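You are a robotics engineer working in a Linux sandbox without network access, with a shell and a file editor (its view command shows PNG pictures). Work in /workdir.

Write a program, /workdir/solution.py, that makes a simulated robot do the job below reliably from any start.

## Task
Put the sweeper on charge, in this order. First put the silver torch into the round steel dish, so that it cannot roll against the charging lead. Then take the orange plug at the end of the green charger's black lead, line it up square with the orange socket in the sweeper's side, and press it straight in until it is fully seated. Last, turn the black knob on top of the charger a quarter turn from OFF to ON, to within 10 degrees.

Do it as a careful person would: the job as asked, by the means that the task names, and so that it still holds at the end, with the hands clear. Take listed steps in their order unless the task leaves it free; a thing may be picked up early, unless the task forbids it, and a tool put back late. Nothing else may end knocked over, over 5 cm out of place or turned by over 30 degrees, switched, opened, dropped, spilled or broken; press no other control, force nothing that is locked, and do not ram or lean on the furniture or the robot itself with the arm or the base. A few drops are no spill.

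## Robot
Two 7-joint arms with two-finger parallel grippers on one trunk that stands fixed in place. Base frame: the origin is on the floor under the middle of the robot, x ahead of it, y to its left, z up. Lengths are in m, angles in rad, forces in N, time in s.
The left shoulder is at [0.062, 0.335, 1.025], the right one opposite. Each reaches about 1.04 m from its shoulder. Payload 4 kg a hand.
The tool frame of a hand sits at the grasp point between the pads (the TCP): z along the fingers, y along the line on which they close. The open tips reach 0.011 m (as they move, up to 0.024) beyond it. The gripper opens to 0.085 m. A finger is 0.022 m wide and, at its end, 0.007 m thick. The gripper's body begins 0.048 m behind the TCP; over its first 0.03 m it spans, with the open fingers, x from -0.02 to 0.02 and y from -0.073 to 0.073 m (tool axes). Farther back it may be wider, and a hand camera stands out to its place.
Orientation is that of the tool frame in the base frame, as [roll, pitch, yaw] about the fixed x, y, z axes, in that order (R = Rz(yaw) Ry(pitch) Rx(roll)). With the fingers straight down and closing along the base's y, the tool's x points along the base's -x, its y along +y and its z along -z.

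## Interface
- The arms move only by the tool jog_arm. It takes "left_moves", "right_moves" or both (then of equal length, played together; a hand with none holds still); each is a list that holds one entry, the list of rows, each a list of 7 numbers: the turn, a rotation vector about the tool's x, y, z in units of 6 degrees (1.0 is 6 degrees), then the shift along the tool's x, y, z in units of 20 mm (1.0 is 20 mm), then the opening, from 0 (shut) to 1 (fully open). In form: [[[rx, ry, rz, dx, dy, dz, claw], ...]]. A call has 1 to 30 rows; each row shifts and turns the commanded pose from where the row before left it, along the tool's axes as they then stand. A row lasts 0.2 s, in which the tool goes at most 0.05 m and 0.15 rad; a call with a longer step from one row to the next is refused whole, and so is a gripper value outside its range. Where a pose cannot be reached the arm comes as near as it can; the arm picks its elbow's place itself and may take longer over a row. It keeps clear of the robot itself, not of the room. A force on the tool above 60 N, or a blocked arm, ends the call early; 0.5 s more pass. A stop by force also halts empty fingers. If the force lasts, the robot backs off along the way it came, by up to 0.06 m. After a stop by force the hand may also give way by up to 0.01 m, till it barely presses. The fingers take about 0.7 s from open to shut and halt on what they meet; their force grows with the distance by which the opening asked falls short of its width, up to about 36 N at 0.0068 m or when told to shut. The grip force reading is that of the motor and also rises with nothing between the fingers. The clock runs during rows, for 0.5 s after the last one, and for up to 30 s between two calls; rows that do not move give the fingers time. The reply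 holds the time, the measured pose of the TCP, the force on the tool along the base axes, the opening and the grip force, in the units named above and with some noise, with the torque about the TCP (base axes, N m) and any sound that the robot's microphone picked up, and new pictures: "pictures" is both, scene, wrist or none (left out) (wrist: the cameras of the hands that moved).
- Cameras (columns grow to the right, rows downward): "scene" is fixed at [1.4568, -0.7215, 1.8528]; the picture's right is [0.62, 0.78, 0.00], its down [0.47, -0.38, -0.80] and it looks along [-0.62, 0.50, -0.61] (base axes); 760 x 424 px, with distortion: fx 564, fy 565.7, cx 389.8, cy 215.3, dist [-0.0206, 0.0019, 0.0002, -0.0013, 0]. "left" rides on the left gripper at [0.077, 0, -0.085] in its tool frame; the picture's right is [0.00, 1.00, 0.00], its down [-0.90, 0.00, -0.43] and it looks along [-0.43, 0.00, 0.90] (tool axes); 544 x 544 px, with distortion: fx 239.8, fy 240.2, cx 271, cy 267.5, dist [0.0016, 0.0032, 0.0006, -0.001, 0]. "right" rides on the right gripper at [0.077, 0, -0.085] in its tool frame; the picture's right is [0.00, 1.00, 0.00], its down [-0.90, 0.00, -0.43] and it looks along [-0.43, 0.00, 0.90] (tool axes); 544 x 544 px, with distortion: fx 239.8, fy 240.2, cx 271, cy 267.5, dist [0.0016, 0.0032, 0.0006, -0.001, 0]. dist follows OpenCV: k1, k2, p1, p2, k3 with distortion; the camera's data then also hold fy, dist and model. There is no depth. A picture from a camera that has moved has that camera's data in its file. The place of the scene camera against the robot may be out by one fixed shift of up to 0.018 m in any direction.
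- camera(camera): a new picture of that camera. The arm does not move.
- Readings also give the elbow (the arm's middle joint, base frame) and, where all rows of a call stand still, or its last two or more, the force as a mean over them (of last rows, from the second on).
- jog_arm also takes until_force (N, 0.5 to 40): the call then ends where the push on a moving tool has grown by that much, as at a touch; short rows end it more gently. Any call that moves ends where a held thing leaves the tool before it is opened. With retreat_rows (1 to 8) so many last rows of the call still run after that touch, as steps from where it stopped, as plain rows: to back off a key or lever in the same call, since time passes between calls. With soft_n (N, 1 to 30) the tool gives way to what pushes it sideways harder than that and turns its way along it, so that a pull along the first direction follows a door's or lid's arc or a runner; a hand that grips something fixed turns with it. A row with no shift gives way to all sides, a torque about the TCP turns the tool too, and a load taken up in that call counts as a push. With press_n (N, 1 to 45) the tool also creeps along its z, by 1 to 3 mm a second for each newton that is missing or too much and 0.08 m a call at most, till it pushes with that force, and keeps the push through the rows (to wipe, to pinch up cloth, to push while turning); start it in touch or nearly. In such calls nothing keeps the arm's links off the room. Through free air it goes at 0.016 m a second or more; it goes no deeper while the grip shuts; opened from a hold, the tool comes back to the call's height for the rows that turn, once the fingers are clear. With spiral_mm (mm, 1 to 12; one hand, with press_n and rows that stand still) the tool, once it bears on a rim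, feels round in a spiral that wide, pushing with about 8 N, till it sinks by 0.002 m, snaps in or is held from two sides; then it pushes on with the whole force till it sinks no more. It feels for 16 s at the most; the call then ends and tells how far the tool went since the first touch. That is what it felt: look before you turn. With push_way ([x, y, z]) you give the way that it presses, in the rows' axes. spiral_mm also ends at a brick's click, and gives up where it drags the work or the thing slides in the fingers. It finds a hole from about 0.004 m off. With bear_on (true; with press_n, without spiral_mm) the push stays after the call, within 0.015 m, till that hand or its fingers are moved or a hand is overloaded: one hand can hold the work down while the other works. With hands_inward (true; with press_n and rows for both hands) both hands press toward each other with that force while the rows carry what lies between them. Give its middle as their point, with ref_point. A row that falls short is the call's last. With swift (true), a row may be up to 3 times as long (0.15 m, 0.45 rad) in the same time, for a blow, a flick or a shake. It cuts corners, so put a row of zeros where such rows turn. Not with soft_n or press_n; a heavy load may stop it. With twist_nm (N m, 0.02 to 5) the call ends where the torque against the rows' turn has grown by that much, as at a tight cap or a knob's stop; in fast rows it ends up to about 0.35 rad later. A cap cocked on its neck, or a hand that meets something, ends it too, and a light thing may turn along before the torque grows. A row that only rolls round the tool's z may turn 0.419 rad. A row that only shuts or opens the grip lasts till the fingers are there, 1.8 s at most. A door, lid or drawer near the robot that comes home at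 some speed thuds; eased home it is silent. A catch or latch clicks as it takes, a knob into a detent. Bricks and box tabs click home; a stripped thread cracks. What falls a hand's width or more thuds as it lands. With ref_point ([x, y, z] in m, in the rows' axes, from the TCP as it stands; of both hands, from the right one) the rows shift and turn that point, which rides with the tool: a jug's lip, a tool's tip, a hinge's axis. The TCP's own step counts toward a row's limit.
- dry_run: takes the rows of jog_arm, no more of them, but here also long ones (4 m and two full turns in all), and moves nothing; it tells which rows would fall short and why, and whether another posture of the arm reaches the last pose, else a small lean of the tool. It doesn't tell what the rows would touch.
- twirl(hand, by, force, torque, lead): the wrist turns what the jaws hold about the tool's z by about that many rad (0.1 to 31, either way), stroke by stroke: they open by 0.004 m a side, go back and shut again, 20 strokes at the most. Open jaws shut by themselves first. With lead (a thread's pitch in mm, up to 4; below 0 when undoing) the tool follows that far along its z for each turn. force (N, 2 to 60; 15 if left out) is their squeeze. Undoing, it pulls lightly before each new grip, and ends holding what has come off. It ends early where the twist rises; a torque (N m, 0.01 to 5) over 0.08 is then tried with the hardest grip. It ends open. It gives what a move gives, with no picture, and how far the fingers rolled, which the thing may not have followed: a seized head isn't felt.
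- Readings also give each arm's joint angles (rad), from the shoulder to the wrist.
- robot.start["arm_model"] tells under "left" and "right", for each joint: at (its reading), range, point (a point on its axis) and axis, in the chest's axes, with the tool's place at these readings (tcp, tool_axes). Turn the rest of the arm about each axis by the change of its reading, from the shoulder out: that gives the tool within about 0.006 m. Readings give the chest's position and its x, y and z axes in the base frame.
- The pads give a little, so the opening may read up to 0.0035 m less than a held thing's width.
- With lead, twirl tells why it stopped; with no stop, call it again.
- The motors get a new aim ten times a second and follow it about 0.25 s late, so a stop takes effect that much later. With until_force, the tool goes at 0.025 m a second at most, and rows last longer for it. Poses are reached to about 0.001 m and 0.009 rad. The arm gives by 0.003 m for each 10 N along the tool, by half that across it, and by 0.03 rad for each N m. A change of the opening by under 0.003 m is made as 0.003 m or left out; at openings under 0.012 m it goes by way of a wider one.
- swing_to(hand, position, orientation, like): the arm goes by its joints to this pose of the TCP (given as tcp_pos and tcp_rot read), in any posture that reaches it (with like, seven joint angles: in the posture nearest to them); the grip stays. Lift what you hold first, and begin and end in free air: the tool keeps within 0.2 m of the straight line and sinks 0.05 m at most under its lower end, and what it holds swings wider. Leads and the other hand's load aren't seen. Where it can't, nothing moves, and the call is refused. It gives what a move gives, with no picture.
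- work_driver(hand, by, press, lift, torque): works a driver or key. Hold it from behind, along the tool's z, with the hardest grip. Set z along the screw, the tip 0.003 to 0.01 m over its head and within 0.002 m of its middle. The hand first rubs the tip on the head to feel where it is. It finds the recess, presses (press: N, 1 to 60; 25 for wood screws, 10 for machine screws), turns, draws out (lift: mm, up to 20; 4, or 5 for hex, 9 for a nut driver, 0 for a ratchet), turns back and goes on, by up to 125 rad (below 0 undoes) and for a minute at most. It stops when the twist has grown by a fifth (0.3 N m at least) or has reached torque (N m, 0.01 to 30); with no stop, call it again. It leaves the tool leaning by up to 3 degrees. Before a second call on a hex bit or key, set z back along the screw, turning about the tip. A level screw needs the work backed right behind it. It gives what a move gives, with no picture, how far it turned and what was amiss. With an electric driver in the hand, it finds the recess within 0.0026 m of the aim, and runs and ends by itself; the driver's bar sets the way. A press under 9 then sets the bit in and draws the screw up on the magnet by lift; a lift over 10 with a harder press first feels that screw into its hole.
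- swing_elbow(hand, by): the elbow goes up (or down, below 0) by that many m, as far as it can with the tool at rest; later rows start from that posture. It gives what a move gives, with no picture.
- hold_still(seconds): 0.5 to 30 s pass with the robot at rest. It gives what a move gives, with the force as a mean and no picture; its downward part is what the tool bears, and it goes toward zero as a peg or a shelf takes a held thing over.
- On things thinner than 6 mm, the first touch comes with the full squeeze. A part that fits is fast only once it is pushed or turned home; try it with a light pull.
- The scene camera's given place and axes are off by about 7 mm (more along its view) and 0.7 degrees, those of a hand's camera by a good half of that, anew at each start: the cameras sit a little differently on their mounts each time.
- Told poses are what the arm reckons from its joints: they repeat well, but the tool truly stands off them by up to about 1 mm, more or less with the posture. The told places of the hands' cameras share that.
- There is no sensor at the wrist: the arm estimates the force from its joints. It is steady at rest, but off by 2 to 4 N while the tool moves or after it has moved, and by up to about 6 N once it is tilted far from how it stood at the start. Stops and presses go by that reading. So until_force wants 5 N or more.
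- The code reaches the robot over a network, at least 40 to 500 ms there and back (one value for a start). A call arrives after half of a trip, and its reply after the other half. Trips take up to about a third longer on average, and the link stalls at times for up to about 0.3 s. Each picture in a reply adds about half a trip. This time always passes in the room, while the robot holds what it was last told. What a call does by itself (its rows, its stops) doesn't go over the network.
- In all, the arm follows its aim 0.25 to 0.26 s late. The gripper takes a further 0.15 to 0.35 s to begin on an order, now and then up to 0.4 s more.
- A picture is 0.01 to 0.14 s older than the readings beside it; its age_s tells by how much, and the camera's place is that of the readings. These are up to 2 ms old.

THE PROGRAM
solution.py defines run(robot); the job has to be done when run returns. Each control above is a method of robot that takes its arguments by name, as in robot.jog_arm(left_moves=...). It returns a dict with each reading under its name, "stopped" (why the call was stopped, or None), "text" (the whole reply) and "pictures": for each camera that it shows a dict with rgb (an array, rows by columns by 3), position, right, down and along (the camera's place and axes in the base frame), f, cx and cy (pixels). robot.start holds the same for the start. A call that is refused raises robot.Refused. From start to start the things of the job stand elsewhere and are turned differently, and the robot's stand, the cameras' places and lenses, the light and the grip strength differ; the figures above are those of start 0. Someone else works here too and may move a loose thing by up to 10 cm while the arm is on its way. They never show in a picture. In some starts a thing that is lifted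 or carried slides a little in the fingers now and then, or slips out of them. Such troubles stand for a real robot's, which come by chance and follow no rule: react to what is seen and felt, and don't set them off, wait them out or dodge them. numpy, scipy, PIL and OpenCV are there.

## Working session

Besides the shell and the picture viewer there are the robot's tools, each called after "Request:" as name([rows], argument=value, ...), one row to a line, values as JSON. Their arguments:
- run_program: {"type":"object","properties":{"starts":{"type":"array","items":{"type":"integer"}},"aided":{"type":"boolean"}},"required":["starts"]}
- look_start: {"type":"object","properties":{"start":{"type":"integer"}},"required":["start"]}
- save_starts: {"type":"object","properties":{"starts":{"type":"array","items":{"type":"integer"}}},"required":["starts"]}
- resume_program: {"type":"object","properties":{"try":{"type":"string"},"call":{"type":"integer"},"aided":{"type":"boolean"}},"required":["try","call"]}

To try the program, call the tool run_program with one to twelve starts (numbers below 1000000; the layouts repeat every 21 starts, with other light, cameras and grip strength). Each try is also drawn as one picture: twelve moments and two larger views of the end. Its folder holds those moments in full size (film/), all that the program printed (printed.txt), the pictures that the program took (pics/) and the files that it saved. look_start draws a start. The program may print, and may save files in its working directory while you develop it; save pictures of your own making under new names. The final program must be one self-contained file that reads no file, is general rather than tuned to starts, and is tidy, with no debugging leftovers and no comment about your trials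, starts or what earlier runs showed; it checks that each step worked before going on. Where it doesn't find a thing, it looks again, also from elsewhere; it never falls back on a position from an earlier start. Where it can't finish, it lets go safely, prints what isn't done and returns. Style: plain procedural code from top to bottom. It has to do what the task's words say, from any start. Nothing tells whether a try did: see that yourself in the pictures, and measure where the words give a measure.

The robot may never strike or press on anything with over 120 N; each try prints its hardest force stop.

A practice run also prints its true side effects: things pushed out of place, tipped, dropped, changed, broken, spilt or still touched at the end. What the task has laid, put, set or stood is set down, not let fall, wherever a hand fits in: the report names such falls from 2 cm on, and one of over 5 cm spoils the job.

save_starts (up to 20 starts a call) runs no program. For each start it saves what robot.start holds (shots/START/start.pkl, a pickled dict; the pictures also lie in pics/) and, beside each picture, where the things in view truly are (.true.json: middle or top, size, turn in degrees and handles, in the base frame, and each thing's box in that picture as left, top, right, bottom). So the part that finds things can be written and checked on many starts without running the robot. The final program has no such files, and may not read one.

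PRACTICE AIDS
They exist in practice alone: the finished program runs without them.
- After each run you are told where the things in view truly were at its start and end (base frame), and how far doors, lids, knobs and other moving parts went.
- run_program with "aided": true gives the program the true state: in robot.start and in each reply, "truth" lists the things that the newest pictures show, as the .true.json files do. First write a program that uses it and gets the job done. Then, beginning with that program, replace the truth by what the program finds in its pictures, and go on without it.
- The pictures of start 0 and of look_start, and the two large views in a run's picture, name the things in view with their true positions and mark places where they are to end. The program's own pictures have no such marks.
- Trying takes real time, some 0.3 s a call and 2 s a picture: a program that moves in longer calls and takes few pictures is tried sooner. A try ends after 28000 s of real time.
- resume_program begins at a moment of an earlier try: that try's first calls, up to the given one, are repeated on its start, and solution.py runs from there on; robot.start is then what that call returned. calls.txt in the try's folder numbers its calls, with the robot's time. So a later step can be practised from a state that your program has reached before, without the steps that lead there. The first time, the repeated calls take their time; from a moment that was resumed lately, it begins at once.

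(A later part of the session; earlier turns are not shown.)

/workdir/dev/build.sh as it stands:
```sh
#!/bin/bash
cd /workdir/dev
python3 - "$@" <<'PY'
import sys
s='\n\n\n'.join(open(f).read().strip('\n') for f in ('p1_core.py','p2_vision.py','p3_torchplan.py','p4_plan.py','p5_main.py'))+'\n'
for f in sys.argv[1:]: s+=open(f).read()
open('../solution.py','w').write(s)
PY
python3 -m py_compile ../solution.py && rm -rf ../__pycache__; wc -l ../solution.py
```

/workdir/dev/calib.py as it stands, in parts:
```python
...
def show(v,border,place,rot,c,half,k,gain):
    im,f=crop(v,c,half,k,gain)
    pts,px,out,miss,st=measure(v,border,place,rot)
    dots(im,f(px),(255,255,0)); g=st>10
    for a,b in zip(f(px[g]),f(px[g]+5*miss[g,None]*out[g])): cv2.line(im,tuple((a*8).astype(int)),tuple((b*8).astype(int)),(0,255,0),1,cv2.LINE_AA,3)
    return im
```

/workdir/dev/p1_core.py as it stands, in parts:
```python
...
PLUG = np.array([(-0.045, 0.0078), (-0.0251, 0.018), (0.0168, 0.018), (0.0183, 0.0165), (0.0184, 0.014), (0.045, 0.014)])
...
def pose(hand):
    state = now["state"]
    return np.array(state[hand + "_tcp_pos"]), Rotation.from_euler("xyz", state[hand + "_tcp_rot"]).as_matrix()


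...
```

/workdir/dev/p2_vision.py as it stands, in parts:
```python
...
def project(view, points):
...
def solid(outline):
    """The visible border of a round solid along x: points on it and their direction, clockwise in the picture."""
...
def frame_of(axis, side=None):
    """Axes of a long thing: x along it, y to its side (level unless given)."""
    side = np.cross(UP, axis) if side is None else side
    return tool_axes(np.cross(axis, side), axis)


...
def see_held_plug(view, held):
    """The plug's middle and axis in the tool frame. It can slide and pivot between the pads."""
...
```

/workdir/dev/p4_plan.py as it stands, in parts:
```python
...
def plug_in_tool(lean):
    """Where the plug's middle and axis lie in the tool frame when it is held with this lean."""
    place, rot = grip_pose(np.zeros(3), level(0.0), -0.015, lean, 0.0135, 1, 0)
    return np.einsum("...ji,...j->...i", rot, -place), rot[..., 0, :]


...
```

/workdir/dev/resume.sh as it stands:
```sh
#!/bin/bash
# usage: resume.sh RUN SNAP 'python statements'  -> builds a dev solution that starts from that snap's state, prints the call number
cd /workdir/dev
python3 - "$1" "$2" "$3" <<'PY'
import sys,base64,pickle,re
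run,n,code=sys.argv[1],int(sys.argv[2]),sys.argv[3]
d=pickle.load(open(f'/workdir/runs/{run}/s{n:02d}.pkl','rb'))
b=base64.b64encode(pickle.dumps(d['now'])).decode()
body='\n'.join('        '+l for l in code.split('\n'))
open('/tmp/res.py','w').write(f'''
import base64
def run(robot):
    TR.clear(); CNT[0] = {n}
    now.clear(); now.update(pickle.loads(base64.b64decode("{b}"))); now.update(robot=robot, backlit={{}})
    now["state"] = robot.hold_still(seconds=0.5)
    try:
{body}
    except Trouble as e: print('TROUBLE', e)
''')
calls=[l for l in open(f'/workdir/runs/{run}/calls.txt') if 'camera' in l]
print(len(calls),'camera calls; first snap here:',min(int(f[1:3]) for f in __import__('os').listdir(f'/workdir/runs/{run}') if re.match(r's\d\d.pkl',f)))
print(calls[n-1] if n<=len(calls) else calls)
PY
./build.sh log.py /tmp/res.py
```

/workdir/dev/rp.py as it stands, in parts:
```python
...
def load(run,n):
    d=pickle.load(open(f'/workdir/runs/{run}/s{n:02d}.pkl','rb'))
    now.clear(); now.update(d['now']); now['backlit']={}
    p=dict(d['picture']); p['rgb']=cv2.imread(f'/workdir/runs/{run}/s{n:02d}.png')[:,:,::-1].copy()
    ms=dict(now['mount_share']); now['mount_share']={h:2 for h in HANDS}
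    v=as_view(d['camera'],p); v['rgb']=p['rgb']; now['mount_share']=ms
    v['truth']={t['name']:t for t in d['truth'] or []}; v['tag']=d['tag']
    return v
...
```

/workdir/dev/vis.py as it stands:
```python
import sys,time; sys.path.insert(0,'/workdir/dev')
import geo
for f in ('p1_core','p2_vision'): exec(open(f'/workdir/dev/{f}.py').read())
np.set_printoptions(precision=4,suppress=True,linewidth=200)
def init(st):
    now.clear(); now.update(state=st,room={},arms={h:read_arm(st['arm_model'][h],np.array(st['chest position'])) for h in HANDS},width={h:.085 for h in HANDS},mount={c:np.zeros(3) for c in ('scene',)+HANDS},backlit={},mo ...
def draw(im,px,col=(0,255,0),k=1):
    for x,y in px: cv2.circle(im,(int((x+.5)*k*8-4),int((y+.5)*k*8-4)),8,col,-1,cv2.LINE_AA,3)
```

```bash
cd /workdir; for s in 3 5 7 6; do echo == $s; grep -E "held|socket \[|enter_socket|plan|TROUBLE|Trying|took|TRUE|DONE" runs/013_start$s/printed.txt | cut -c1-260; done
```

```text
== 3
   8.6 plan {'hand': 'right', 'q': [0.4, 0.67, -0.08, 1.39, -2.0, -0.62, 1.85], 'ease': 0.61, 'score': -0.05, 'grip': [-0.03, 0.84, 0.01, 1.0], 'skew': 0.0, 'roll': 0.15, 'lay_roll': 0.0, 'into_dish': True}
  36.0 took torch 0.0296 [ 0.855  -0.1684  0.9291]
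  37.9   jog right 6 {} [ 0.8552 -0.1691  0.9865] F [1.7 0.  0.8] w 0.0 stopped in row 6 (right hand): the held thing left the tool; the commanded pose is now the measured one []
Trying again, since the torch slipped out of the fingers.
  58.6 plan {'hand': 'right', 'q': [1.05, 0.94, 1.3, 1.5, -1.07, 0.5, 0.39], 'ease': 0.67, 'score': -0.07, 'grip': [-0.03, 0.84, 0.01, 1.0], 'skew': 0.0, 'roll': 0.15, 'lay_roll': 0.0, 'into_dish': True}
  86.5 took torch 0.0296 [ 0.8415 -0.1855  0.9302]
  88.3   jog right 6 {} [ 0.8432 -0.1853  0.9857] F [1.  0.7 0.1] w 0.0 stopped in row 6 (right hand): the held thing left the tool; the commanded pose is now the measured one []
Trying again, since the torch slipped out of the fingers.
 104.9 plan {'hand': 'right', 'q': [0.27, 0.65, -0.2, 1.44, -1.9, -0.58, 1.85], 'ease': 0.45, 'score': -0.24, 'grip': [-0.01, 0.84, 0.01, 1.0], 'skew': 0.0, 'roll': 0.15, 'lay_roll': -0.3, 'into_dish': True}
 133.4 took torch 0.0296 [ 0.8621 -0.1891  0.932 ]
      TRUE torch {'centre': [0.871, -0.195, 0.978], 'yaw': -1.0, 'tilt': 36, 'foot_top_z': [0.947, 1.009], '_n': 10} tcp [ 0.8617 -0.1907  0.9877]
      TRUE torch {'centre': [0.894, 0.004, 0.977], 'yaw': 3.0, 'tilt': 62, 'foot_top_z': [0.943, 1.01], '_n': 11} tcp [0.8854 0.0025 0.9878]
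 163.7 DONE stow_torch {'centre': [0.893, 0.0, 0.951], 'yaw': 2.0, 'tilt': 74, 'foot_top_z': [0.907, 0.995], '_n': 12}
 163.7 plan {'hand': 'left', 'q': [0.66, 0.75, -0.16, 0.97, -2.4, -1.45, 1.49], 'ease': 0.67, 'score': 0.5, 'lean': 0.63, 'heading': 0.79}
 189.4 took plug 0.0369 [0.6803 0.0993 0.9302]
       held [0.0035 0.     0.0173] lean 32.5 y 0.010 tilt 93.7 ('true tilt', 91, 'err', array([ 0.2,  0. , -0.3]))
       held [ 0.004  -0.0003  0.0178] lean 33.5 y 0.014 tilt 62.1 ('true tilt', 61, 'err', array([ 0.3, -0.3, -0.3]))
       held [ 0.0045 -0.      0.0169] lean 32.2 y 0.017 tilt 3.8 ('true tilt', 1, 'err', array([-0.2, -0.9,  0.3]))
       held [ 0.0049 -0.0004  0.0182] lean 34.6 y 0.011 tilt 2.1 ('true tilt', 3, 'err', array([ 0.7, -1. ,  0.1]))
       socket [0.5589 0.3952 0.872 ] 0.95 err [ 0.1 -0.6  1. ]
       held [ 0.0046 -0.0009  0.0185] lean 34.1 y 0.010 tilt 0.4 ('true tilt', 2, 'err', array([ 0.3, -0.8, -0.2]))
       socket [0.5593 0.3955 0.8717] 0.95 err [ 0.5 -0.3  0.7]
       held [ 0.0047 -0.0002  0.0184] lean 33.8 y 0.011 tilt 0.3 ('true tilt', 2, 'err', array([ 0.3, -0. ,  0.4]))
       socket [0.5591 0.3954 0.8718] 0.92 err [ 0.3 -0.4  0.8]
 212.3 enter_socket True nose [ -0.9   0.  -10. ] [ 0.6 -0.4  1.1]
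 220.0 DONE plug_in 
 220.0 plan {'hand': 'right', 'q': [0.38, 0.18, 0.08, 1.53, -0.02, 1.43, 2.07], 'ease': 0.64, 'score': 0.62, 'flip': 0.0}
 263.1 DONE switch_on 
== 5
   8.7 plan None
   8.7 plan {'hand': 'right', 'q': [0.05, 0.74, 0.01, 0.94, -0.45, 1.06, 0.89], 'ease': 0.58, 'score': 1.1, 'grip': [0.01, 0.52, 0.01, 1.0], 'skew': 0.0, 'roll': 0.0, 'lay_roll': 0.0, 'into_dish': False}
  31.7 took torch 0.03 [ 0.806  -0.1404  0.9354]
  46.8 plan {'hand': 'right', 'q': [0.62, 0.56, 0.07, 1.57, 1.13, 0.64, -1.63], 'ease': 0.58, 'score': 0.01, 'grip': [-0.03, 0.84, 0.01, 1.0], 'skew': 0.0, 'roll': 0.0, 'lay_roll': 0.0, 'into_dish': True}
  66.2 took torch 0.03 [ 0.7746 -0.1387  0.9301]
      TRUE torch {'centre': [0.808, -0.145, 0.978], 'yaw': -14.0, 'tilt': 0, 'foot_top_z': [0.956, 1.001], '_n': 8} tcp [ 0.7742 -0.1385  0.9865]
      TRUE torch {'centre': [0.925, -0.026, 0.98], 'yaw': 20.0, 'tilt': 4, 'foot_top_z': [0.952, 1.007], '_n': 9} tcp [ 0.8932 -0.0378  0.9898]
  85.8 DONE stow_torch {'centre': [0.926, -0.027, 0.952], 'yaw': 19.0, 'tilt': 13, 'foot_top_z': [0.912, 0.992], '_n': 10}
  85.8 plan {'hand': 'left', 'q': [0.57, 0.8, -0.36, 0.91, -2.25, -1.53, 1.45], 'ease': 0.64, 'score': 0.42, 'lean': 0.63, 'heading': 0.78}
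Trying again, since a swing was refused: it found no way there; nothing moved.
 117.1 plan {'hand': 'left', 'q': [0.61, 0.78, -0.27, 0.94, -2.32, -1.49, 1.47], 'ease': 0.65, 'score': 0.44, 'lean': 0.63, 'heading': 0.78}
 150.8 took plug 0.0369 [0.6798 0.0991 0.9301]
       held [0.0049 0.0002 0.0184] lean 33.4 y -0.002 tilt 92.3 ('true tilt', 90, 'err', array([ 0.2,  0.2, -0.1]))
       held [0.0063 0.0005 0.0175] lean 34.3 y 0.001 tilt 61.2 ('true tilt', 60, 'err', array([0.9, 1.5, 0.6]))
       held [0.0067 0.001  0.0166] lean 33.0 y 0.013 tilt 3.0 ('true tilt', 1, 'err', array([-1.5,  0.3,  0.6]))
       held [0.0068 0.0007 0.0182] lean 35.8 y 0.007 tilt 2.7 ('true tilt', 3, 'err', array([-0.8,  1.6,  0.1]))
       socket [0.5582 0.3972 0.8723] 0.98 err [-0.6  1.4  1.3]
       held [0.0068 0.0004 0.018 ] lean 35.1 y 0.007 tilt 0.6 ('true tilt', 0, 'err', array([-0.7,  0.5,  0.3]))
       socket [0.5583 0.3972 0.8721] 0.98 err [-0.5  1.4  1.1]
       held [0.0063 0.0003 0.0171] lean 32.5 y 0.000 tilt 2.9 ('true tilt', 0, 'err', array([ 0.1,  0.7, -0.1]))
       socket [0.5584 0.3973 0.8719] 0.95 err [-0.4  1.5  0.9]
 176.3 enter_socket False nose [ 0.4  0.  -1.7] [1.5 1.  2.3]
       held [0.0061 0.0007 0.0175] lean 32.3 y 0.001 tilt 0.3 ('true tilt', 3, 'err', array([-0.4,  1.3,  0.4]))
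       socket [0.5584 0.3973 0.8719] 0.92 err [-0.4  1.5  0.9]
 185.0 enter_socket False nose [-0.4 -0.6 -2.1] [0.9 2.8 2.5]
       held [0.0063 0.0008 0.018 ] lean 32.8 y 0.004 tilt 0.6 ('true tilt', 4, 'err', array([-1. ,  1.4,  0.3]))
       socket [0.5581 0.3974 0.8719] 0.93 err [-0.7  1.6  0.9]
 191.1 enter_socket False nose [ 1.3  0.8 -2.2] [0.8 0.7 2.9]
       held [0.0066 0.001  0.0181] lean 35.4 y 0.006 tilt 2.6 ('true tilt', 5, 'err', array([-0.3,  1.1,  0.1]))
       socket [0.5583 0.3973 0.872 ] 0.91 err [-0.5  1.5  1. ]
 200.8 enter_socket True nose [ -2.2  -2.8 -10. ] [-0.2  1.7 -0.3]
 208.8 DONE plug_in 
 208.8 plan {'hand': 'right', 'q': [0.3, 0.18, -0.0, 1.53, 0.0, 1.43, 2.05], 'ease': 0.64, 'score': 0.62, 'flip': 0.0}
 252.0 DONE switch_on 
== 7
   8.4 plan {'hand': 'right', 'q': [-0.16, 1.07, 0.07, 0.4, -0.82, 1.58, 1.43], 'ease': 0.05, 'score': -1.27, 'grip': [-0.05, 0.7, 0.01, 1.0], 'skew': 0.0, 'roll': 0.0, 'lay_roll': 0.8, 'into_dish': True}
   8.4 plan {'hand': 'right', 'q': [0.16, 0.97, 0.65, 0.55, -1.09, 1.49, 1.47], 'ease': 0.6, 'score': -0.44, 'grip': [0.01, 0.52, 0.01, 1.0], 'skew': 0.0, 'roll': 0.15, 'lay_roll': 0.0, 'into_dish': False}
  32.9 took torch 0.0292 [ 0.8324 -0.1292  0.9344]
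  50.1 plan {'hand': 'right', 'q': [1.32, 0.95, 1.31, 1.62, -0.66, 0.36, -0.34], 'ease': 0.62, 'score': -0.16, 'grip': [-0.05, 0.93, 0.01, 1.0], 'skew': 0.0, 'roll': 0.0, 'lay_roll': 0.0, 'into_dish': True}
  67.8 took torch 0.03 [ 0.7784 -0.121   0.9273]
      TRUE torch {'centre': [0.83, -0.135, 0.979], 'yaw': -14.0, 'tilt': 0, 'foot_top_z': [0.957, 1.002], '_n': 8} tcp [ 0.7779 -0.1224  0.9849]
      TRUE torch {'centre': [0.983, -0.044, 0.981], 'yaw': 20.0, 'tilt': 3, 'foot_top_z': [0.954, 1.008], '_n': 9} tcp [ 0.9336 -0.0625  0.9894]
 112.3 DONE stow_torch {'centre': [0.985, -0.044, 0.952], 'yaw': 20.0, 'tilt': 13, 'foot_top_z': [0.911, 0.992], '_n': 12}
 112.3 plan {'hand': 'left', 'q': [0.6, 0.78, -0.32, 0.95, -2.29, -1.5, 1.45], 'ease': 0.65, 'score': 0.43, 'lean': 0.63, 'heading': 0.79}
 152.6 took plug 0.0368 [0.678  0.097  0.9301]
       held [0.0052 0.0007 0.0186] lean 32.6 y 0.005 tilt 93.2 ('true tilt', 90, 'err', array([-0.8, -1.4, -0.7]))
       held [ 0.0059 -0.0012  0.0193] lean 32.9 y 0.013 tilt 62.5 ('true tilt', 61, 'err', array([ 0.4, -0.9, -0. ]))
       held [0.0078 0.     0.018 ] lean 32.9 y 0.021 tilt 3.3 ('true tilt', 1, 'err', array([-1.1, -0.7, -0. ]))
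       held [ 0.0075 -0.0002  0.0185] lean 33.9 y 0.018 tilt 0.8 ('true tilt', 2, 'err', array([-0.7, -0.3, -0.4]))
       socket [0.558  0.3959 0.8717] 0.96 err [-0.8  0.1  0.7]
       held [0.0074 0.0003 0.0186] lean 33.4 y 0.017 tilt 0.4 ('true tilt', 2, 'err', array([-0.6,  0.3, -0.5]))
       socket [0.5582 0.3963 0.8717] 0.94 err [-0.6  0.4  0.7]
       held [ 0.0072 -0.0002  0.0187] lean 32.6 y 0.016 tilt 0.6 ('true tilt', 2, 'err', array([ 0.1, -0.2, -0.1]))
       socket [0.5582 0.396  0.8718] 0.91 err [-0.6  0.2  0.8]
 176.9 enter_socket False nose [-0.3 -0.7 -3. ] [ 1.8 -1.3  3.1]
       held [ 0.0074 -0.0003  0.0184] lean 32.5 y 0.016 tilt 0.4 ('true tilt', 3, 'err', array([ 0.2,  0.1, -0.1]))
       socket [0.5584 0.3962 0.8717] 0.96 err [-0.4  0.4  0.7]
 186.0 enter_socket False nose [-0.3 -0.1 -2. ] [ 2.2 -1.4  5. ]
       held [0.0073 0.0001 0.0186] lean 32.5 y 0.016 tilt 0.1 ('true tilt', 3, 'err', array([-0.4, -0.5, -0.2]))
       socket [0.5583 0.3961 0.8717] 0.97 err [-0.5  0.3  0.7]
 193.6 enter_socket False nose [ 1.4  0.5 -1.7] [ 0.8 -2.1  5.7]
       held [ 0.0077 -0.0002  0.0185] lean 32.5 y 0.015 tilt 0.1 ('true tilt', 3, 'err', array([-0.5,  0.1,  0.1]))
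       socket [0.5585 0.3961 0.8715] 0.95 err [-0.3  0.3  0.5]
 202.1 enter_socket True nose [ -1.6  -1.1 -10.4] [ 1.3 -0.7  4.6]
 210.0 DONE plug_in 
 210.0 plan {'hand': 'right', 'q': [0.3, 0.18, 0.0, 1.54, -0.0, 1.43, 2.06], 'ease': 0.64, 'score': 0.62, 'flip': 0.0}
 253.7 DONE switch_on 
== 6
   9.5 plan {'hand': 'left', 'q': [-0.39, 0.69, 0.17, 0.96, -0.42, 1.14, 0.74], 'ease': 0.75, 'score': 0.38, 'grip': [0.01, -0.52, 0.01, -1.0], 'skew': 0.0, 'roll': 0.0, 'lay_roll': 0.0, 'into_dish': True}
  33.2 took torch 0.03 [0.7604 0.5681 0.9345]
      TRUE torch {'centre': [0.764, 0.566, 0.978], 'yaw': 172.0, 'tilt': 0, 'foot_top_z': [0.955, 1.0], '_n': 4} tcp [0.7612 0.5682 0.9905]
      TRUE torch {'centre': [0.645, 0.747, 0.993], 'yaw': -131.0, 'tilt': 14, 'foot_top_z': [0.951, 1.035], '_n': 5} tcp [0.6415 0.7442 1.0059]
  54.3 DONE stow_torch {'centre': [0.646, 0.749, 0.952], 'yaw': -130.0, 'tilt': 13, 'foot_top_z': [0.911, 0.993], '_n': 6}
  54.3 plan {'hand': 'left', 'q': [-0.0, 0.21, 0.01, 1.95, -2.31, -1.14, 1.16], 'ease': 0.7, 'score': 0.2, 'lean': 0.73, 'heading': 2.36}
  79.6 took plug 0.037 [0.4114 0.6009 0.9285]
       held [0.0032 0.0008 0.0161] lean 39.4 y 0.009 tilt 92.4 ('true tilt', 90, 'err', array([0.7, 0.4, 0.7]))
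       held [ 0.0036 -0.0007  0.0166] lean 38.7 y 0.018 tilt 74.1 ('true tilt', 73, 'err', array([ 1.5, -0.2, -0.4]))
       held [ 0.0046 -0.0001  0.017 ] lean 40.3 y 0.020 tilt 1.9 ('true tilt', 1, 'err', array([0.4, 0.6, 0.7]))
       held [ 0.0044 -0.0002  0.0167] lean 40.2 y 0.020 tilt 0.6 ('true tilt', 1, 'err', array([0.3, 0.6, 0.5]))
       socket [0.1152 0.7257 0.872 ] 0.96 err [0.2 0.7 1. ]
       held [ 0.0045 -0.0001  0.0166] lean 40.6 y 0.016 tilt 0.7 ('true tilt', 2, 'err', array([-0.2,  0.3, -0. ]))
       socket [0.1151 0.7257 0.8718] 0.97 err [0.1 0.7 0.8]
       held [ 0.0048 -0.0002  0.0163] lean 40.1 y 0.016 tilt 0.4 ('true tilt', 2, 'err', array([0.9, 0.1, 0.8]))
       socket [0.1152 0.7256 0.8718] 0.96 err [0.2 0.6 0.8]
 106.4 enter_socket False nose [ 0.7 -0.8 -2.5] [ 0.6  1.2 -1. ]
       held [0.0041 0.0002 0.0167] lean 40.4 y 0.014 tilt 0.5 ('true tilt', 2, 'err', array([1.2, 0.3, 0.7]))
       socket [0.1156 0.7255 0.8718] 0.93 err [0.6 0.5 0.8]
 114.9 enter_socket True nose [-0.2  0.4 -9.2] [-0.3  0.7  0.5]
 122.9 DONE plug_in 
 122.9 plan {'hand': 'left', 'q': [0.28, 0.3, -0.02, 1.37, 0.01, 1.47, -0.31], 'ease': 0.72, 'score': 0.62, 'flip': 3.14}
 158.4 see_pointer TROUBLE the knob was not seen well
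Trying again, since the knob was not seen well.
 164.2 plan {'hand': 'left', 'q': [0.33, 0.25, 0.05, 1.45, -0.01, 1.45, -0.3], 'ease': 0.71, 'score': 0.65, 'flip': 3.14}
 193.7 DONE switch_on 
```

```bash
cd /workdir; ls runs/013_start3 | head -80; sed -n 1,60p runs/013_start3/calls.txt | cut -c1-200; sed -n 14,75p runs/013_start3/printed.txt | cut -c1-220
```

```text
calls.txt
film
film.png
pics
printed.txt
s01.pkl
s01.png
s02.pkl
s02.png
s03.pkl
s03.png
s04.pkl
s04.png
s05.pkl
s05.png
s06.pkl
s06.png
s07.pkl
s07.png
s08.pkl
s08.png
s09.pkl
s09.png
s10.pkl
s10.png
s11.pkl
s11.png
s12.pkl
s12.png
s13.pkl
s13.png
s14.pkl
s14.png
s15.pkl
s15.png
s16.pkl
s16.png
s17.pkl
s17.png
s18.pkl
s18.png
s19.pkl
s19.png
s20.pkl
s20.png
s21.pkl
s21.png
s22.pkl
s22.png
s23.pkl
s23.png
solution.py
1 8.6 s swing_to
2 8.7 s camera
3 14.8 s swing_to
4 17.4 s swing_to
5 20.0 s swing_to
6 22.6 s swing_to
7 25.2 s swing_to
8 25.3 s camera
9 27.5 s jog_arm
10 28.9 s jog_arm
11 29.0 s camera
12 30.2 s jog_arm
13 33.0 s jog_arm
14 34.8 s jog_arm
15 36.0 s jog_arm
16 37.9 s jog_arm
17 39.8 s jog_arm
18 43.5 s jog_arm
19 46.6 s swing_to
20 49.7 s swing_to
21 52.0 s swing_to
22 54.3 s swing_to
23 58.6 s swing_to
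24 58.7 s camera
25 66.4 s swing_to
26 68.2 s jog_arm
27 72.1 s swing_to
28 76.1 s swing_to
29 76.2 s camera
30 78.4 s jog_arm
31 79.8 s jog_arm
32 79.8 s camera
33 81.0 s jog_arm
34 83.8 s jog_arm
35 85.3 s jog_arm
36 86.5 s jog_arm
37 88.3 s jog_arm
38 90.1 s jog_arm
39 93.8 s jog_arm
40 97.9 s swing_to
41 102.0 s swing_to
42 104.9 s swing_to
43 105.0 s camera
44 110.9 s swing_to
45 112.5 s jog_arm
46 115.0 s swing_to
47 117.5 s swing_to
48 120.1 s swing_to
49 122.8 s swing_to
50 122.9 s camera
51 125.0 s jog_arm
52 126.6 s jog_arm
53 126.6 s camera
54 128.0 s jog_arm
55 130.7 s jog_arm
56 132.3 s jog_arm
57 133.4 s jog_arm
58 135.4 s jog_arm
59 135.5 s camera
60 139.0 s jog_arm
       see plug right -0.10 [0.476  0.0318 0.918 ] 0 err [-213.   -77.2    0. ] yaw -45.0 tilt 90
       see plug left 0.82 [0.6845 0.108  0.918 ] 44 err [-4.5 -1.   0. ] yaw -0.6 tilt 90
   8.6 snap 1 left look_at ('mount', array([0.0007, 0.0025, 0.0012]), 1.0)
       see dish left 1.02 [0.9247 0.0071 0.942 ] 0 err [-1.3  0.1 21. ]
       see torch left 0.89 [ 0.8826 -0.1732  0.919 ] -5 err [-3.4 -0.2 -3. ] yaw -0.4 tilt 0
   8.6 plan {'hand': 'right', 'q': [0.4, 0.67, -0.08, 1.39, -2.0, -0.62, 1.85], 'ease': 0.61, 'score': -0.05, 'grip': [-0.03, 0.84, 0.01, 1.0], 'skew': 0.0, 'roll': 0.15, 'lay_roll': 0.0, 'into_dish': True}
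  25.2 snap 2 right take
       see torch right 0.96 [ 0.8847 -0.1737  0.919 ] -5 err [-1.3 -0.7 -3. ] yaw -0.3 tilt 0
  28.9 snap 3 right take
       see torch right 0.95 [ 0.8858 -0.1738  0.919 ] -5 err [-0.2 -0.8 -3. ] yaw 0.0 tilt 0
  33.0   jog right 11 {'until_force': 9} [ 0.8552 -0.1685  0.929 ] F [ 1.3  2.  -0.4] w 0.046 None []
  36.0 took torch 0.0296 [ 0.855  -0.1684  0.9291]
  37.9   jog right 6 {} [ 0.8552 -0.1691  0.9865] F [1.7 0.  0.8] w 0.0 stopped in row 6 (right hand): the held thing left the tool; the commanded pose is now the measured one []
Trying again, since the torch slipped out of the fingers.
  43.5   jog right 6 {'until_force': 15} [ 0.8041 -0.1584  1.0473] F [0.6 0.2 0.6] w 0.0505 None []
  58.6 snap 4 left look_at ('mount', array([0.0007, 0.0025, 0.0012]), 1.0)
       see dish left 0.90 [0.9252 0.0076 0.942 ] 0 err [-0.8  0.6 21. ]
       see torch left 0.91 [ 0.8739 -0.1894  0.919 ] -4 err [-1.1  1.6 -3. ] yaw -2.1 tilt 36
  58.6 plan {'hand': 'right', 'q': [1.05, 0.94, 1.3, 1.5, -1.07, 0.5, 0.39], 'ease': 0.67, 'score': -0.07, 'grip': [-0.03, 0.84, 0.01, 1.0], 'skew': 0.0, 'roll': 0.15, 'lay_roll': 0.0, 'into_dish': True}
  76.1 snap 5 right take
       see torch right 0.93 [ 0.8743 -0.1901  0.919 ] -4 err [-0.7  0.9 -3. ] yaw -2.2 tilt 36
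  79.8 snap 6 right take
       see torch right 0.92 [ 0.8735 -0.1899  0.919 ] -4 err [-1.5  1.1 -3. ] yaw -2.2 tilt 36
  83.8   jog right 11 {'until_force': 9} [ 0.8416 -0.1858  0.9302] F [ 4.  -0.6 -0.4] w 0.0464 None []
  86.5 took torch 0.0296 [ 0.8415 -0.1855  0.9302]
  88.3   jog right 6 {} [ 0.8432 -0.1853  0.9857] F [1.  0.7 0.1] w 0.0 stopped in row 6 (right hand): the held thing left the tool; the commanded pose is now the measured one []
Trying again, since the torch slipped out of the fingers.
  93.8   jog right 6 {'until_force': 15} [ 0.793  -0.1748  1.0467] F [1.5 1.1 0.3] w 0.0502 None []
 104.9 snap 7 left look_at ('mount', array([0.0007, 0.0025, 0.0012]), 1.0)
       see dish left 1.02 [0.9243 0.0068 0.942 ] 0 err [-1.7 -0.2 21. ]
       see torch left 0.85 [ 0.8689 -0.1921  0.919 ] -3 err [-2.1  0.9 -3. ] yaw -1.9 tilt 36
 104.9 plan {'hand': 'right', 'q': [0.27, 0.65, -0.2, 1.44, -1.9, -0.58, 1.85], 'ease': 0.45, 'score': -0.24, 'grip': [-0.01, 0.84, 0.01, 1.0], 'skew': 0.0, 'roll': 0.15, 'lay_roll': -0.3, 'into_dish': True}
 122.8 snap 8 right take
       see torch right 0.95 [ 0.8701 -0.1922  0.919 ] -3 err [-0.9  0.8 -3. ] yaw -1.5 tilt 36
 126.6 snap 9 right take
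       see torch right 0.92 [ 0.8746 -0.193   0.919 ] -3 err [ 3.6 -0.  -3. ] yaw -1.5 tilt 36
 130.7   jog right 11 {'until_force': 9} [ 0.8622 -0.1892  0.9325] F [ 2.4 -0.5 -1. ] w 0.046 None []
 133.4 took torch 0.0296 [ 0.8621 -0.1891  0.932 ]
 135.4 snap 10 right lay_torch
      TRUE torch {'centre': [0.871, -0.195, 0.978], 'yaw': -1.0, 'tilt': 36, 'foot_top_z': [0.947, 1.009], '_n': 10} tcp [ 0.8617 -0.1907  0.9877]
       see dish right -0.05 [ 0.9363 -0.0412  0.942 ] 0 err [ 10.3 -48.2  21. ]
 139.0 snap 11 right lay_torch
      TRUE torch {'centre': [0.894, 0.004, 0.977], 'yaw': 3.0, 'tilt': 62, 'foot_top_z': [0.943, 1.01], '_n': 11} tcp [0.8854 0.0025 0.9878]
       see dish right 0.49 [0.9306 0.0096 0.942 ] 0 err [ 4.6  2.6 21. ]
 141.7   jog right 10 {'until_force': 7} [0.8852 0.0037 0.9695] F [ 2.9  2.1 -2.7] w 0.0296 None []
 143.6   jog right 9 {'until_force': 5} [0.8871 0.0024 0.965 ] F [ 1.6  2.2 -2.2] w 0.0296 stopped in row 7 (right hand): the force on the tool changed by as much as was asked; the commanded pose now l []
 163.7 snap 12 left look_at ('mount', array([0.0007, 0.0025, 0.0012]), 1.0)
       see dish left 0.87 [0.9289 0.0045 0.942 ] 0 err [ 2.9 -2.5 21. ]
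       see torch left 0.97 [0.8963 0.0025 0.9481] -0 err [ 3.3  2.5 -2.9] yaw -2.5 tilt 74
 163.7 DONE stow_torch {'centre': [0.893, 0.0, 0.951], 'yaw': 2.0, 'tilt': 74, 'foot_top_z': [0.907, 0.995], '_n': 12}
 163.7 plan {'hand': 'left', 'q': [0.66, 0.75, -0.16, 0.97, -2.4, -1.45, 1.49], 'ease': 0.67, 'score': 0.5, 'lean': 0.63, 'heading': 0.79}
 178.8 snap 13 left take
       see plug left 1.01 [0.6911 0.111  0.918 ] 45 err [2.1 2.  0. ] yaw -0.4 tilt 90
 182.5 snap 14 left take
       see plug left 1.04 [0.6903 0.1099 0.9181] 46 err [1.3 0.9 0.1] yaw 0.8 tilt 90
 186.4   jog left 11 {'until_force': 9} [0.6802 0.0996 0.9302] F [0.  0.5 0. ] w 0.0604 None []
 189.4 took plug 0.0369 [0.6803 0.0993 0.9302]
 190.9 snap 15 left plug_in
       held [0.0035 0.     0.0173] lean 32.5 y 0.010 tilt 93.7 ('true tilt', 91, 'err', array([ 0.2,  0. , -0.3]))
 195.9 snap 16 left plug_in
       held [ 0.004  -0.0003  0.0178] lean 33.5 y 0.014 tilt 62.1 ('true tilt', 61, 'err', array([ 0.3, -0.3, -0.3]))
 200.8 snap 17 left plug_in
```

View /workdir/runs/013_start3/film.png

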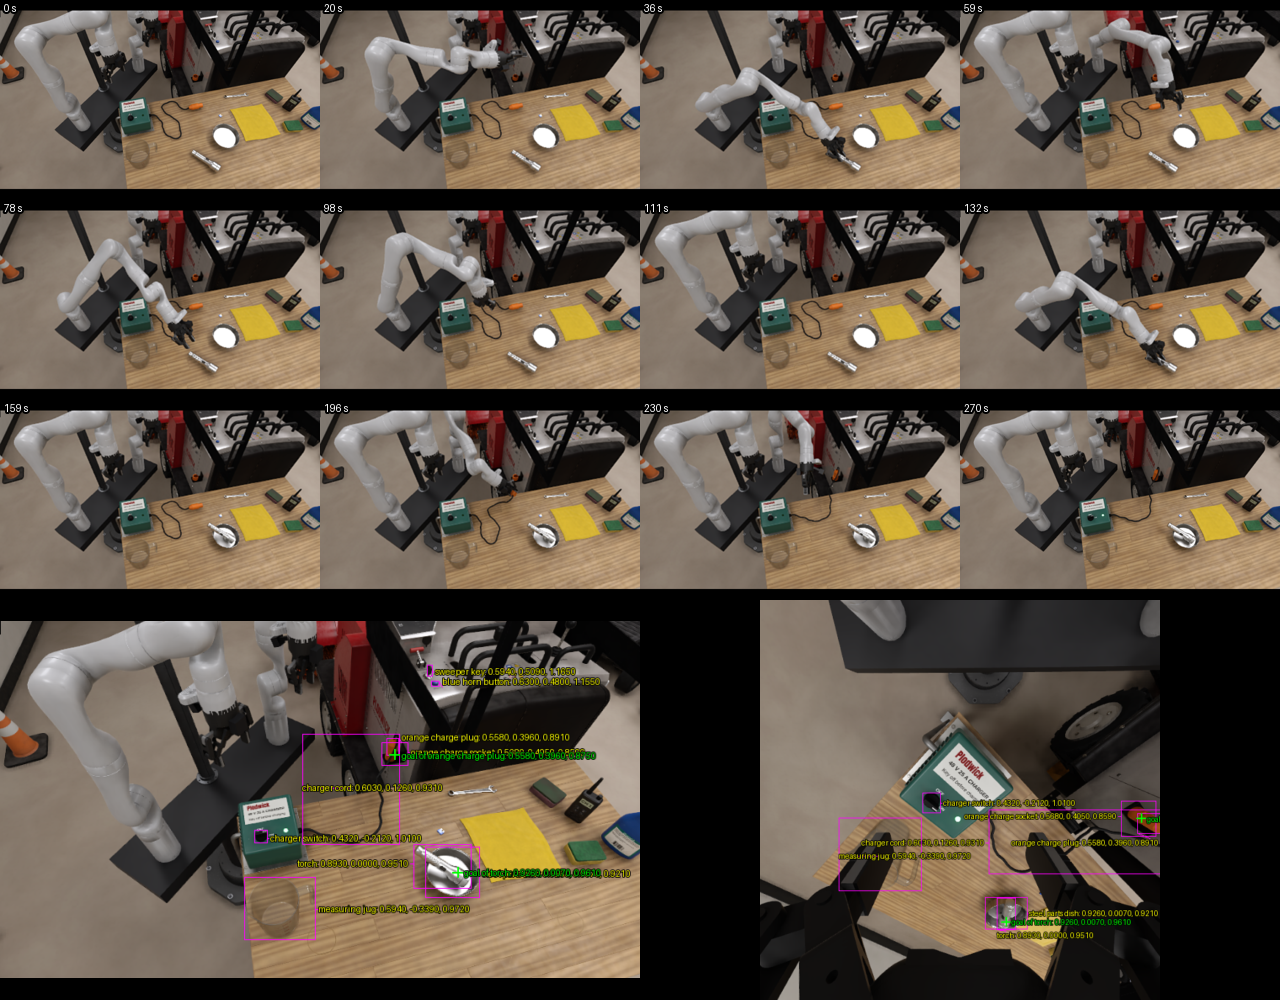

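```bash
cd /workdir; dev/resume.sh 013_start3 3 'now["width"]["right"] = 0
for k in range(9):
    r = now["robot"].camera(camera="right")
    t = [t for t in r["truth"] if t["name"] == "torch"]
    print(_t(), t and {k: t[0][k] for k in ("centre", "yaw", "tilt", "foot_top_z")}, pose("right")[0], opening("right"), now["state"]["right_grip_force"])
    print(nudge("right", 0.008 * UP, 0.01))
'
```

```text
23 camera calls; first snap here: 1
11 29.0 s camera

1607 ../solution.py
```

Request:
resume_program(try="013_start3", call=15, aided=true)

```text
start 3: the program ran to its end; ended at 46 s after 19 calls; force stops 0; side effects: none; picture: runs/014_start3/film.png
truly, at the start (base frame, m): torch middle [0.886, -0.173, 0.922], turned -5.0 degrees; steel parts dish middle [0.926, 0.007, 0.921], turned -45.0 degrees; orange charge plug middle [0.689, 0.109, 0.918], turned -45.0 degrees; orange charge socket middle [0.568, 0.405, 0.859], turned -45.0 degrees; charger switch middle [0.431, -0.212, 1.01], turned to 0.0 degrees (shut 0.0, open 90.0); measuring jug middle [0.594, -0.339, 0.972], turned 55.0 degrees; charger cord middle [0.593, -0.041, 0.905]; sweeper key middle [0.594, 0.509, 1.165], turned -45.0 degrees; blue horn button middle [0.63, 0.48, 1.155], slid to -0.0 (shut 0.0, open 0.004)
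truly, at the end (base frame, m): torch middle [0.877, -0.162, 0.921], turned -3.0 degrees; steel parts dish middle [0.926, 0.007, 0.921], turned -45.0 degrees; orange charge plug middle [0.689, 0.109, 0.918], turned -45.0 degrees; orange charge socket middle [0.568, 0.405, 0.859], turned -45.0 degrees; charger switch middle [0.431, -0.212, 1.01], turned to 0.0 degrees (shut 0.0, open 90.0); charger cord middle [0.593, -0.041, 0.905]; measuring jug middle [0.594, -0.339, 0.972], turned 55.0 degrees; spare blue fuse middle [0.852, 0.14, 0.902], turned -25.0 degrees; sweeper key middle [0.594, 0.509, 1.165], turned -45.0 degrees; microfibre cloth middle [1.049, 0.213, 0.903], its own corners [[0.885, 0.215, 0.903], [1.04, 0.053, 0.904], [1.205, 0.208, 0.903], [1.05, 0.37, 0.904]], 100% lying open; blue horn button middle [0.63, 0.48, 1.155], slid to -0.0 (shut 0.0, open 0.004)
truly, parts that move: charger switch turns from 0 (shut) to 90 (open) degrees: 0 at the start, 0 to 0 on the way, 0 at the end; blue horn button slides from 0 (shut) to 4 (open) mm: -0 at the start, -0 to -0 on the way, -0 at the end; left cab door turns from 0 (shut) to 100 (open) degrees: 0 at the start, 0 to 0 on the way, 0 at the end
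  37.0 {'centre': [0.886, -0.173, 0.922], 'yaw': -5.0, 'tilt': 0, 'foot_top_z': [0.9, 0.944]} [ 0.855  -0.1686  0.9289] 0.0296 38.9
None
  37.9 {'centre': [0.886, -0.173, 0.93], 'yaw': -5.0, 'tilt': 0, 'foot_top_z': [0.907, 0.952]} [ 0.8546 -0.1683  0.936 ] 0.0296 38.4
None
  39.0 {'centre': [0.886, -0.173, 0.938], 'yaw': -5.0, 'tilt': 0, 'foot_top_z': [0.915, 0.96]} [ 0.8549 -0.1692  0.9445] 0.0296 39.1
None
  39.9 {'centre': [0.886, -0.173, 0.946], 'yaw': -5.0, 'tilt': 0, 'foot_top_z': [0.924, 0.969]} [ 0.8546 -0.1692  0.9532] 0.0296 38.5
None
  40.9 {'centre': [0.885, -0.173, 0.954], 'yaw': -5.0, 'tilt': 0, 'foot_top_z': [0.931, 0.976]} [ 0.8543 -0.1689  0.9606] 0.0296 39.0
  42.2   jog right 1 {} [ 0.8542 -0.1684  0.9698] F [2.9 0.5 1. ] w 0.0 stopped in row 1 (right hand): the held thing left the tool; the commanded pose is now the measured one []
stopped in row 1 (right hand): the held thing left the tool; the commanded pose is now the measured one
  42.2 {'centre': [0.877, -0.161, 0.921], 'yaw': -3.0, 'tilt': 40, 'foot_top_z': [0.889, 0.954]} [ 0.8542 -0.1684  0.9698] 0.0 31.5
  42.9   jog right 1 {} [ 0.854  -0.168   0.9765] F [ 1.5  1.2 -0.3] w 0.0 stopped in row 1 (right hand): the held thing left the tool; the commanded pose is now the measured one []
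stopped in row 1 (right hand): the held thing left the tool; the commanded pose is now the measured one
  42.9 {'centre': [0.877, -0.162, 0.921], 'yaw': -3.0, 'tilt': 36, 'foot_top_z': [0.889, 0.953]} [ 0.854  -0.168   0.9765] 0.0 31.3
None
  43.8 {'centre': [0.877, -0.162, 0.921], 'yaw': -3.0, 'tilt': 36, 'foot_top_z': [0.889, 0.953]} [ 0.8537 -0.1683  0.9851] 0.0 31.4
None
  44.6 {'centre': [0.877, -0.162, 0.921], 'yaw': -3.0, 'tilt': 36, 'foot_top_z': [0.889, 0.953]} [ 0.8538 -0.1681  0.9919] 0.0 31.1
None
```

```bash
cd /workdir/dev; cat rp.py; cat calib.py; sed -n '/snap 10/,/DONE stow/p' ../runs/013_start7/printed.txt | cut -c1-200
```

```text
import sys,pickle; sys.path.insert(0,'/workdir/dev')
exec(open('/workdir/dev/vis.py').read())
for f in ('p3_torchplan','p4_plan'): exec(open(f'/workdir/dev/{f}.py').read())
def load(run,n):
    d=pickle.load(open(f'/workdir/runs/{run}/s{n:02d}.pkl','rb'))
    now.clear(); now.update(d['now']); now['backlit']={}
    p=dict(d['picture']); p['rgb']=cv2.imread(f'/workdir/runs/{run}/s{n:02d}.png')[:,:,::-1].copy()
    ms=dict(now['mount_share']); now['mount_share']={h:2 for h in HANDS}
    v=as_view(d['camera'],p); v['rgb']=p['rgb']; now['mount_share']=ms
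    v['truth']={t['name']:t for t in d['truth'] or []}; v['tag']=d['tag']
    return v
def crop(v,c,half,k,gain=1.0):
    x0,y0=int(c[0])-half,int(c[1])-half
    M=np.array([[k,0,-k*x0+(k-1)/2],[0,k,-k*y0+(k-1)/2]],float)
    im=cv2.warpAffine(v['rgb'][:,:,::-1],M,(2*half*k,2*half*k),flags=cv2.INTER_CUBIC)
    im=np.clip(im.astype(float)*gain,0,255).astype(np.uint8)
    return im,lambda px:(np.atleast_2d(px)@M[:,:2].T+M[:,2])
def dots(im,px,col=(0,255,0)):
    for x,y in px: cv2.circle(im,(int(x*8),int(y*8)),7,col,-1,cv2.LINE_AA,3)
exec(open('/workdir/dev/rp.py').read())
def plug_outline(p):
    rt,xt,Rb,xs,c1,Rn,c2=p
    return np.array([(-0.045,rt),(xt,Rb),(xs-c1,Rb),(xs,Rb-c1),(xs+1e-5,Rn),(0.045-c2,Rn),(0.045,Rn-c2)])
def sock_border(p):
    L,Ro,c3,Rr,Rb,c4=p
    return joined(solid(np.array([(-L,Ro),(-c3,Ro),(0,Rr)])),lines(hoop(0,Rr,0.42*np.pi,1.58*np.pi),hoop(-c4,Rb,-0.5*np.pi,0.5*np.pi)))
def measure(v,border,place,rot,layer='colours',window=2):
    tp=lambda p:project(v,place+p@rot.T)
    pts,ways=border(tp); px,out=with_outward(pts,ways,tp)
    miss,st=edges_near(v,layer,px,out,window)
    ok=(values_at(v['clear'],px+3*out)>.5)
    return pts[ok],px[ok],out[ok],miss[ok],st[ok]
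def curve_dist(v,border,place,rot,E,O):
    # signed distance of measured edge pixels E (normals O) to the model border
    tp=lambda p:project(v,place+p@rot.T)
    pts,ways=border(lambda p:6*tp(p)); px,out=with_outward(pts,ways,tp)
    d=np.linalg.norm(E[:,None]-px[None],axis=2)+3*(1-O@out.T); j=d.argmin(1)
    return np.sum((E-px[j])*out[j],1)
def show(v,border,place,rot,c,half,k,gain):
    im,f=crop(v,c,half,k,gain)
    pts,px,out,miss,st=measure(v,border,place,rot)
    dots(im,f(px),(255,255,0)); g=st>10
    for a,b in zip(f(px[g]),f(px[g]+5*miss[g,None]*out[g])): cv2.line(im,tuple((a*8).astype(int)),tuple((b*8).astype(int)),(0,255,0),1,cv2.LINE_AA,3)
    return im
  96.2 snap 10 left look_at ('mount', array([0.0026, 0.0018, 0.001 ]), 1.0)
       see dish left 0.99 [ 1.0045 -0.0353  0.942 ] 0 err [-2.5 -0.3 21. ]
       see torch left 0.48 [ 0.989  -0.0501  0.919 ] 24 err [  4.   -6.1 -33. ] yaw 3.8 tilt 13
  96.2 snap 11 scene other_views
       see torch scene 0.40 [ 0.9687 -0.0549  0.919 ] 20 err [-16.3 -10.9 -33. ] yaw 0.3 tilt 13
 112.3 snap 12 right look_at ('mount', array([ 0.0038, -0.0013, -0.0028]), 1.0)
       see torch right 1.04 [ 0.9856 -0.0457  0.9464] 20 err [ 0.6 -1.7 -5.6] yaw 0.4 tilt 13
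 112.3 DONE stow_torch {'centre': [0.985, -0.044, 0.952], 'yaw': 20.0, 'tilt': 13, 'foot_top_z': [0.911, 0.992], '_n': 12}
```

```bash
cd /workdir/dev; cat > t_held.py <<'E'
exec(open('/workdir/dev/calib.py').read())
import glob,os
ims=[]
for run,n in (('013_start4',18),('013_start4',23),('013_start5',19),('013_start2',14)):
    v=load(run,n); hand=v['camera']; p,R=pose(hand)
    lean=0.63 if 'start2' not in run else .8
    held=see_held_plug(dict(v,clear=v['clear'].copy()),plug_in_tool(lean))
    mid=p+R@held[0]; rot=frame_of(R@held[1],R[:,1])
    print(run,n,v['tag'],held,v['truth'].get('orange charge plug'))
    ims.append(show(v,solid(PLUG),mid,rot,project(v,mid),75,5,1.2))
cv2.imwrite('m1.png',np.vstack([np.hstack(ims[:2]),np.hstack(ims[2:])]))
E
python3 t_held.py
```

```text
013_start4 18 plug_in (array([ 0.0052, -0.001 ,  0.0199]), array([0.8772, 0.0011, 0.4801])) {'name': 'orange charge plug', 'centre': [0.69, 0.111, 0.968], 'size': [0.037, 0.037, 0.09], 'yaw': -44.0, 'tilt': 94, 'foot_top_z': [0.945, 0.99]}
013_start4 23 line_up (array([ 0.0072, -0.0002,  0.0197]), array([0.8702, 0.0169, 0.4924])) {'name': 'orange charge plug', 'centre': [0.558, 0.396, 0.927], 'size': [0.037, 0.037, 0.09], 'yaw': 132.0, 'tilt': 1, 'foot_top_z': [0.882, 0.973]}
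013_start5 19 line_up (array([0.0063, 0.0003, 0.0172]), array([ 0.8438, -0.0006,  0.5366])) {'name': 'orange charge plug', 'centre': [0.557, 0.397, 0.927], 'size': [0.037, 0.037, 0.09], 'yaw': 133.0, 'tilt': 0, 'foot_top_z': [0.882, 0.972]}
013_start2 14 line_up (array([0.0045, 0.0008, 0.0179]), array([ 0.659 , -0.0007,  0.7521])) {'name': 'orange charge plug', 'centre': [0.066, 0.675, 0.927], 'size': [0.037, 0.037, 0.09], 'yaw': -130.0, 'tilt': 0, 'foot_top_z': [0.882, 0.972]}
```

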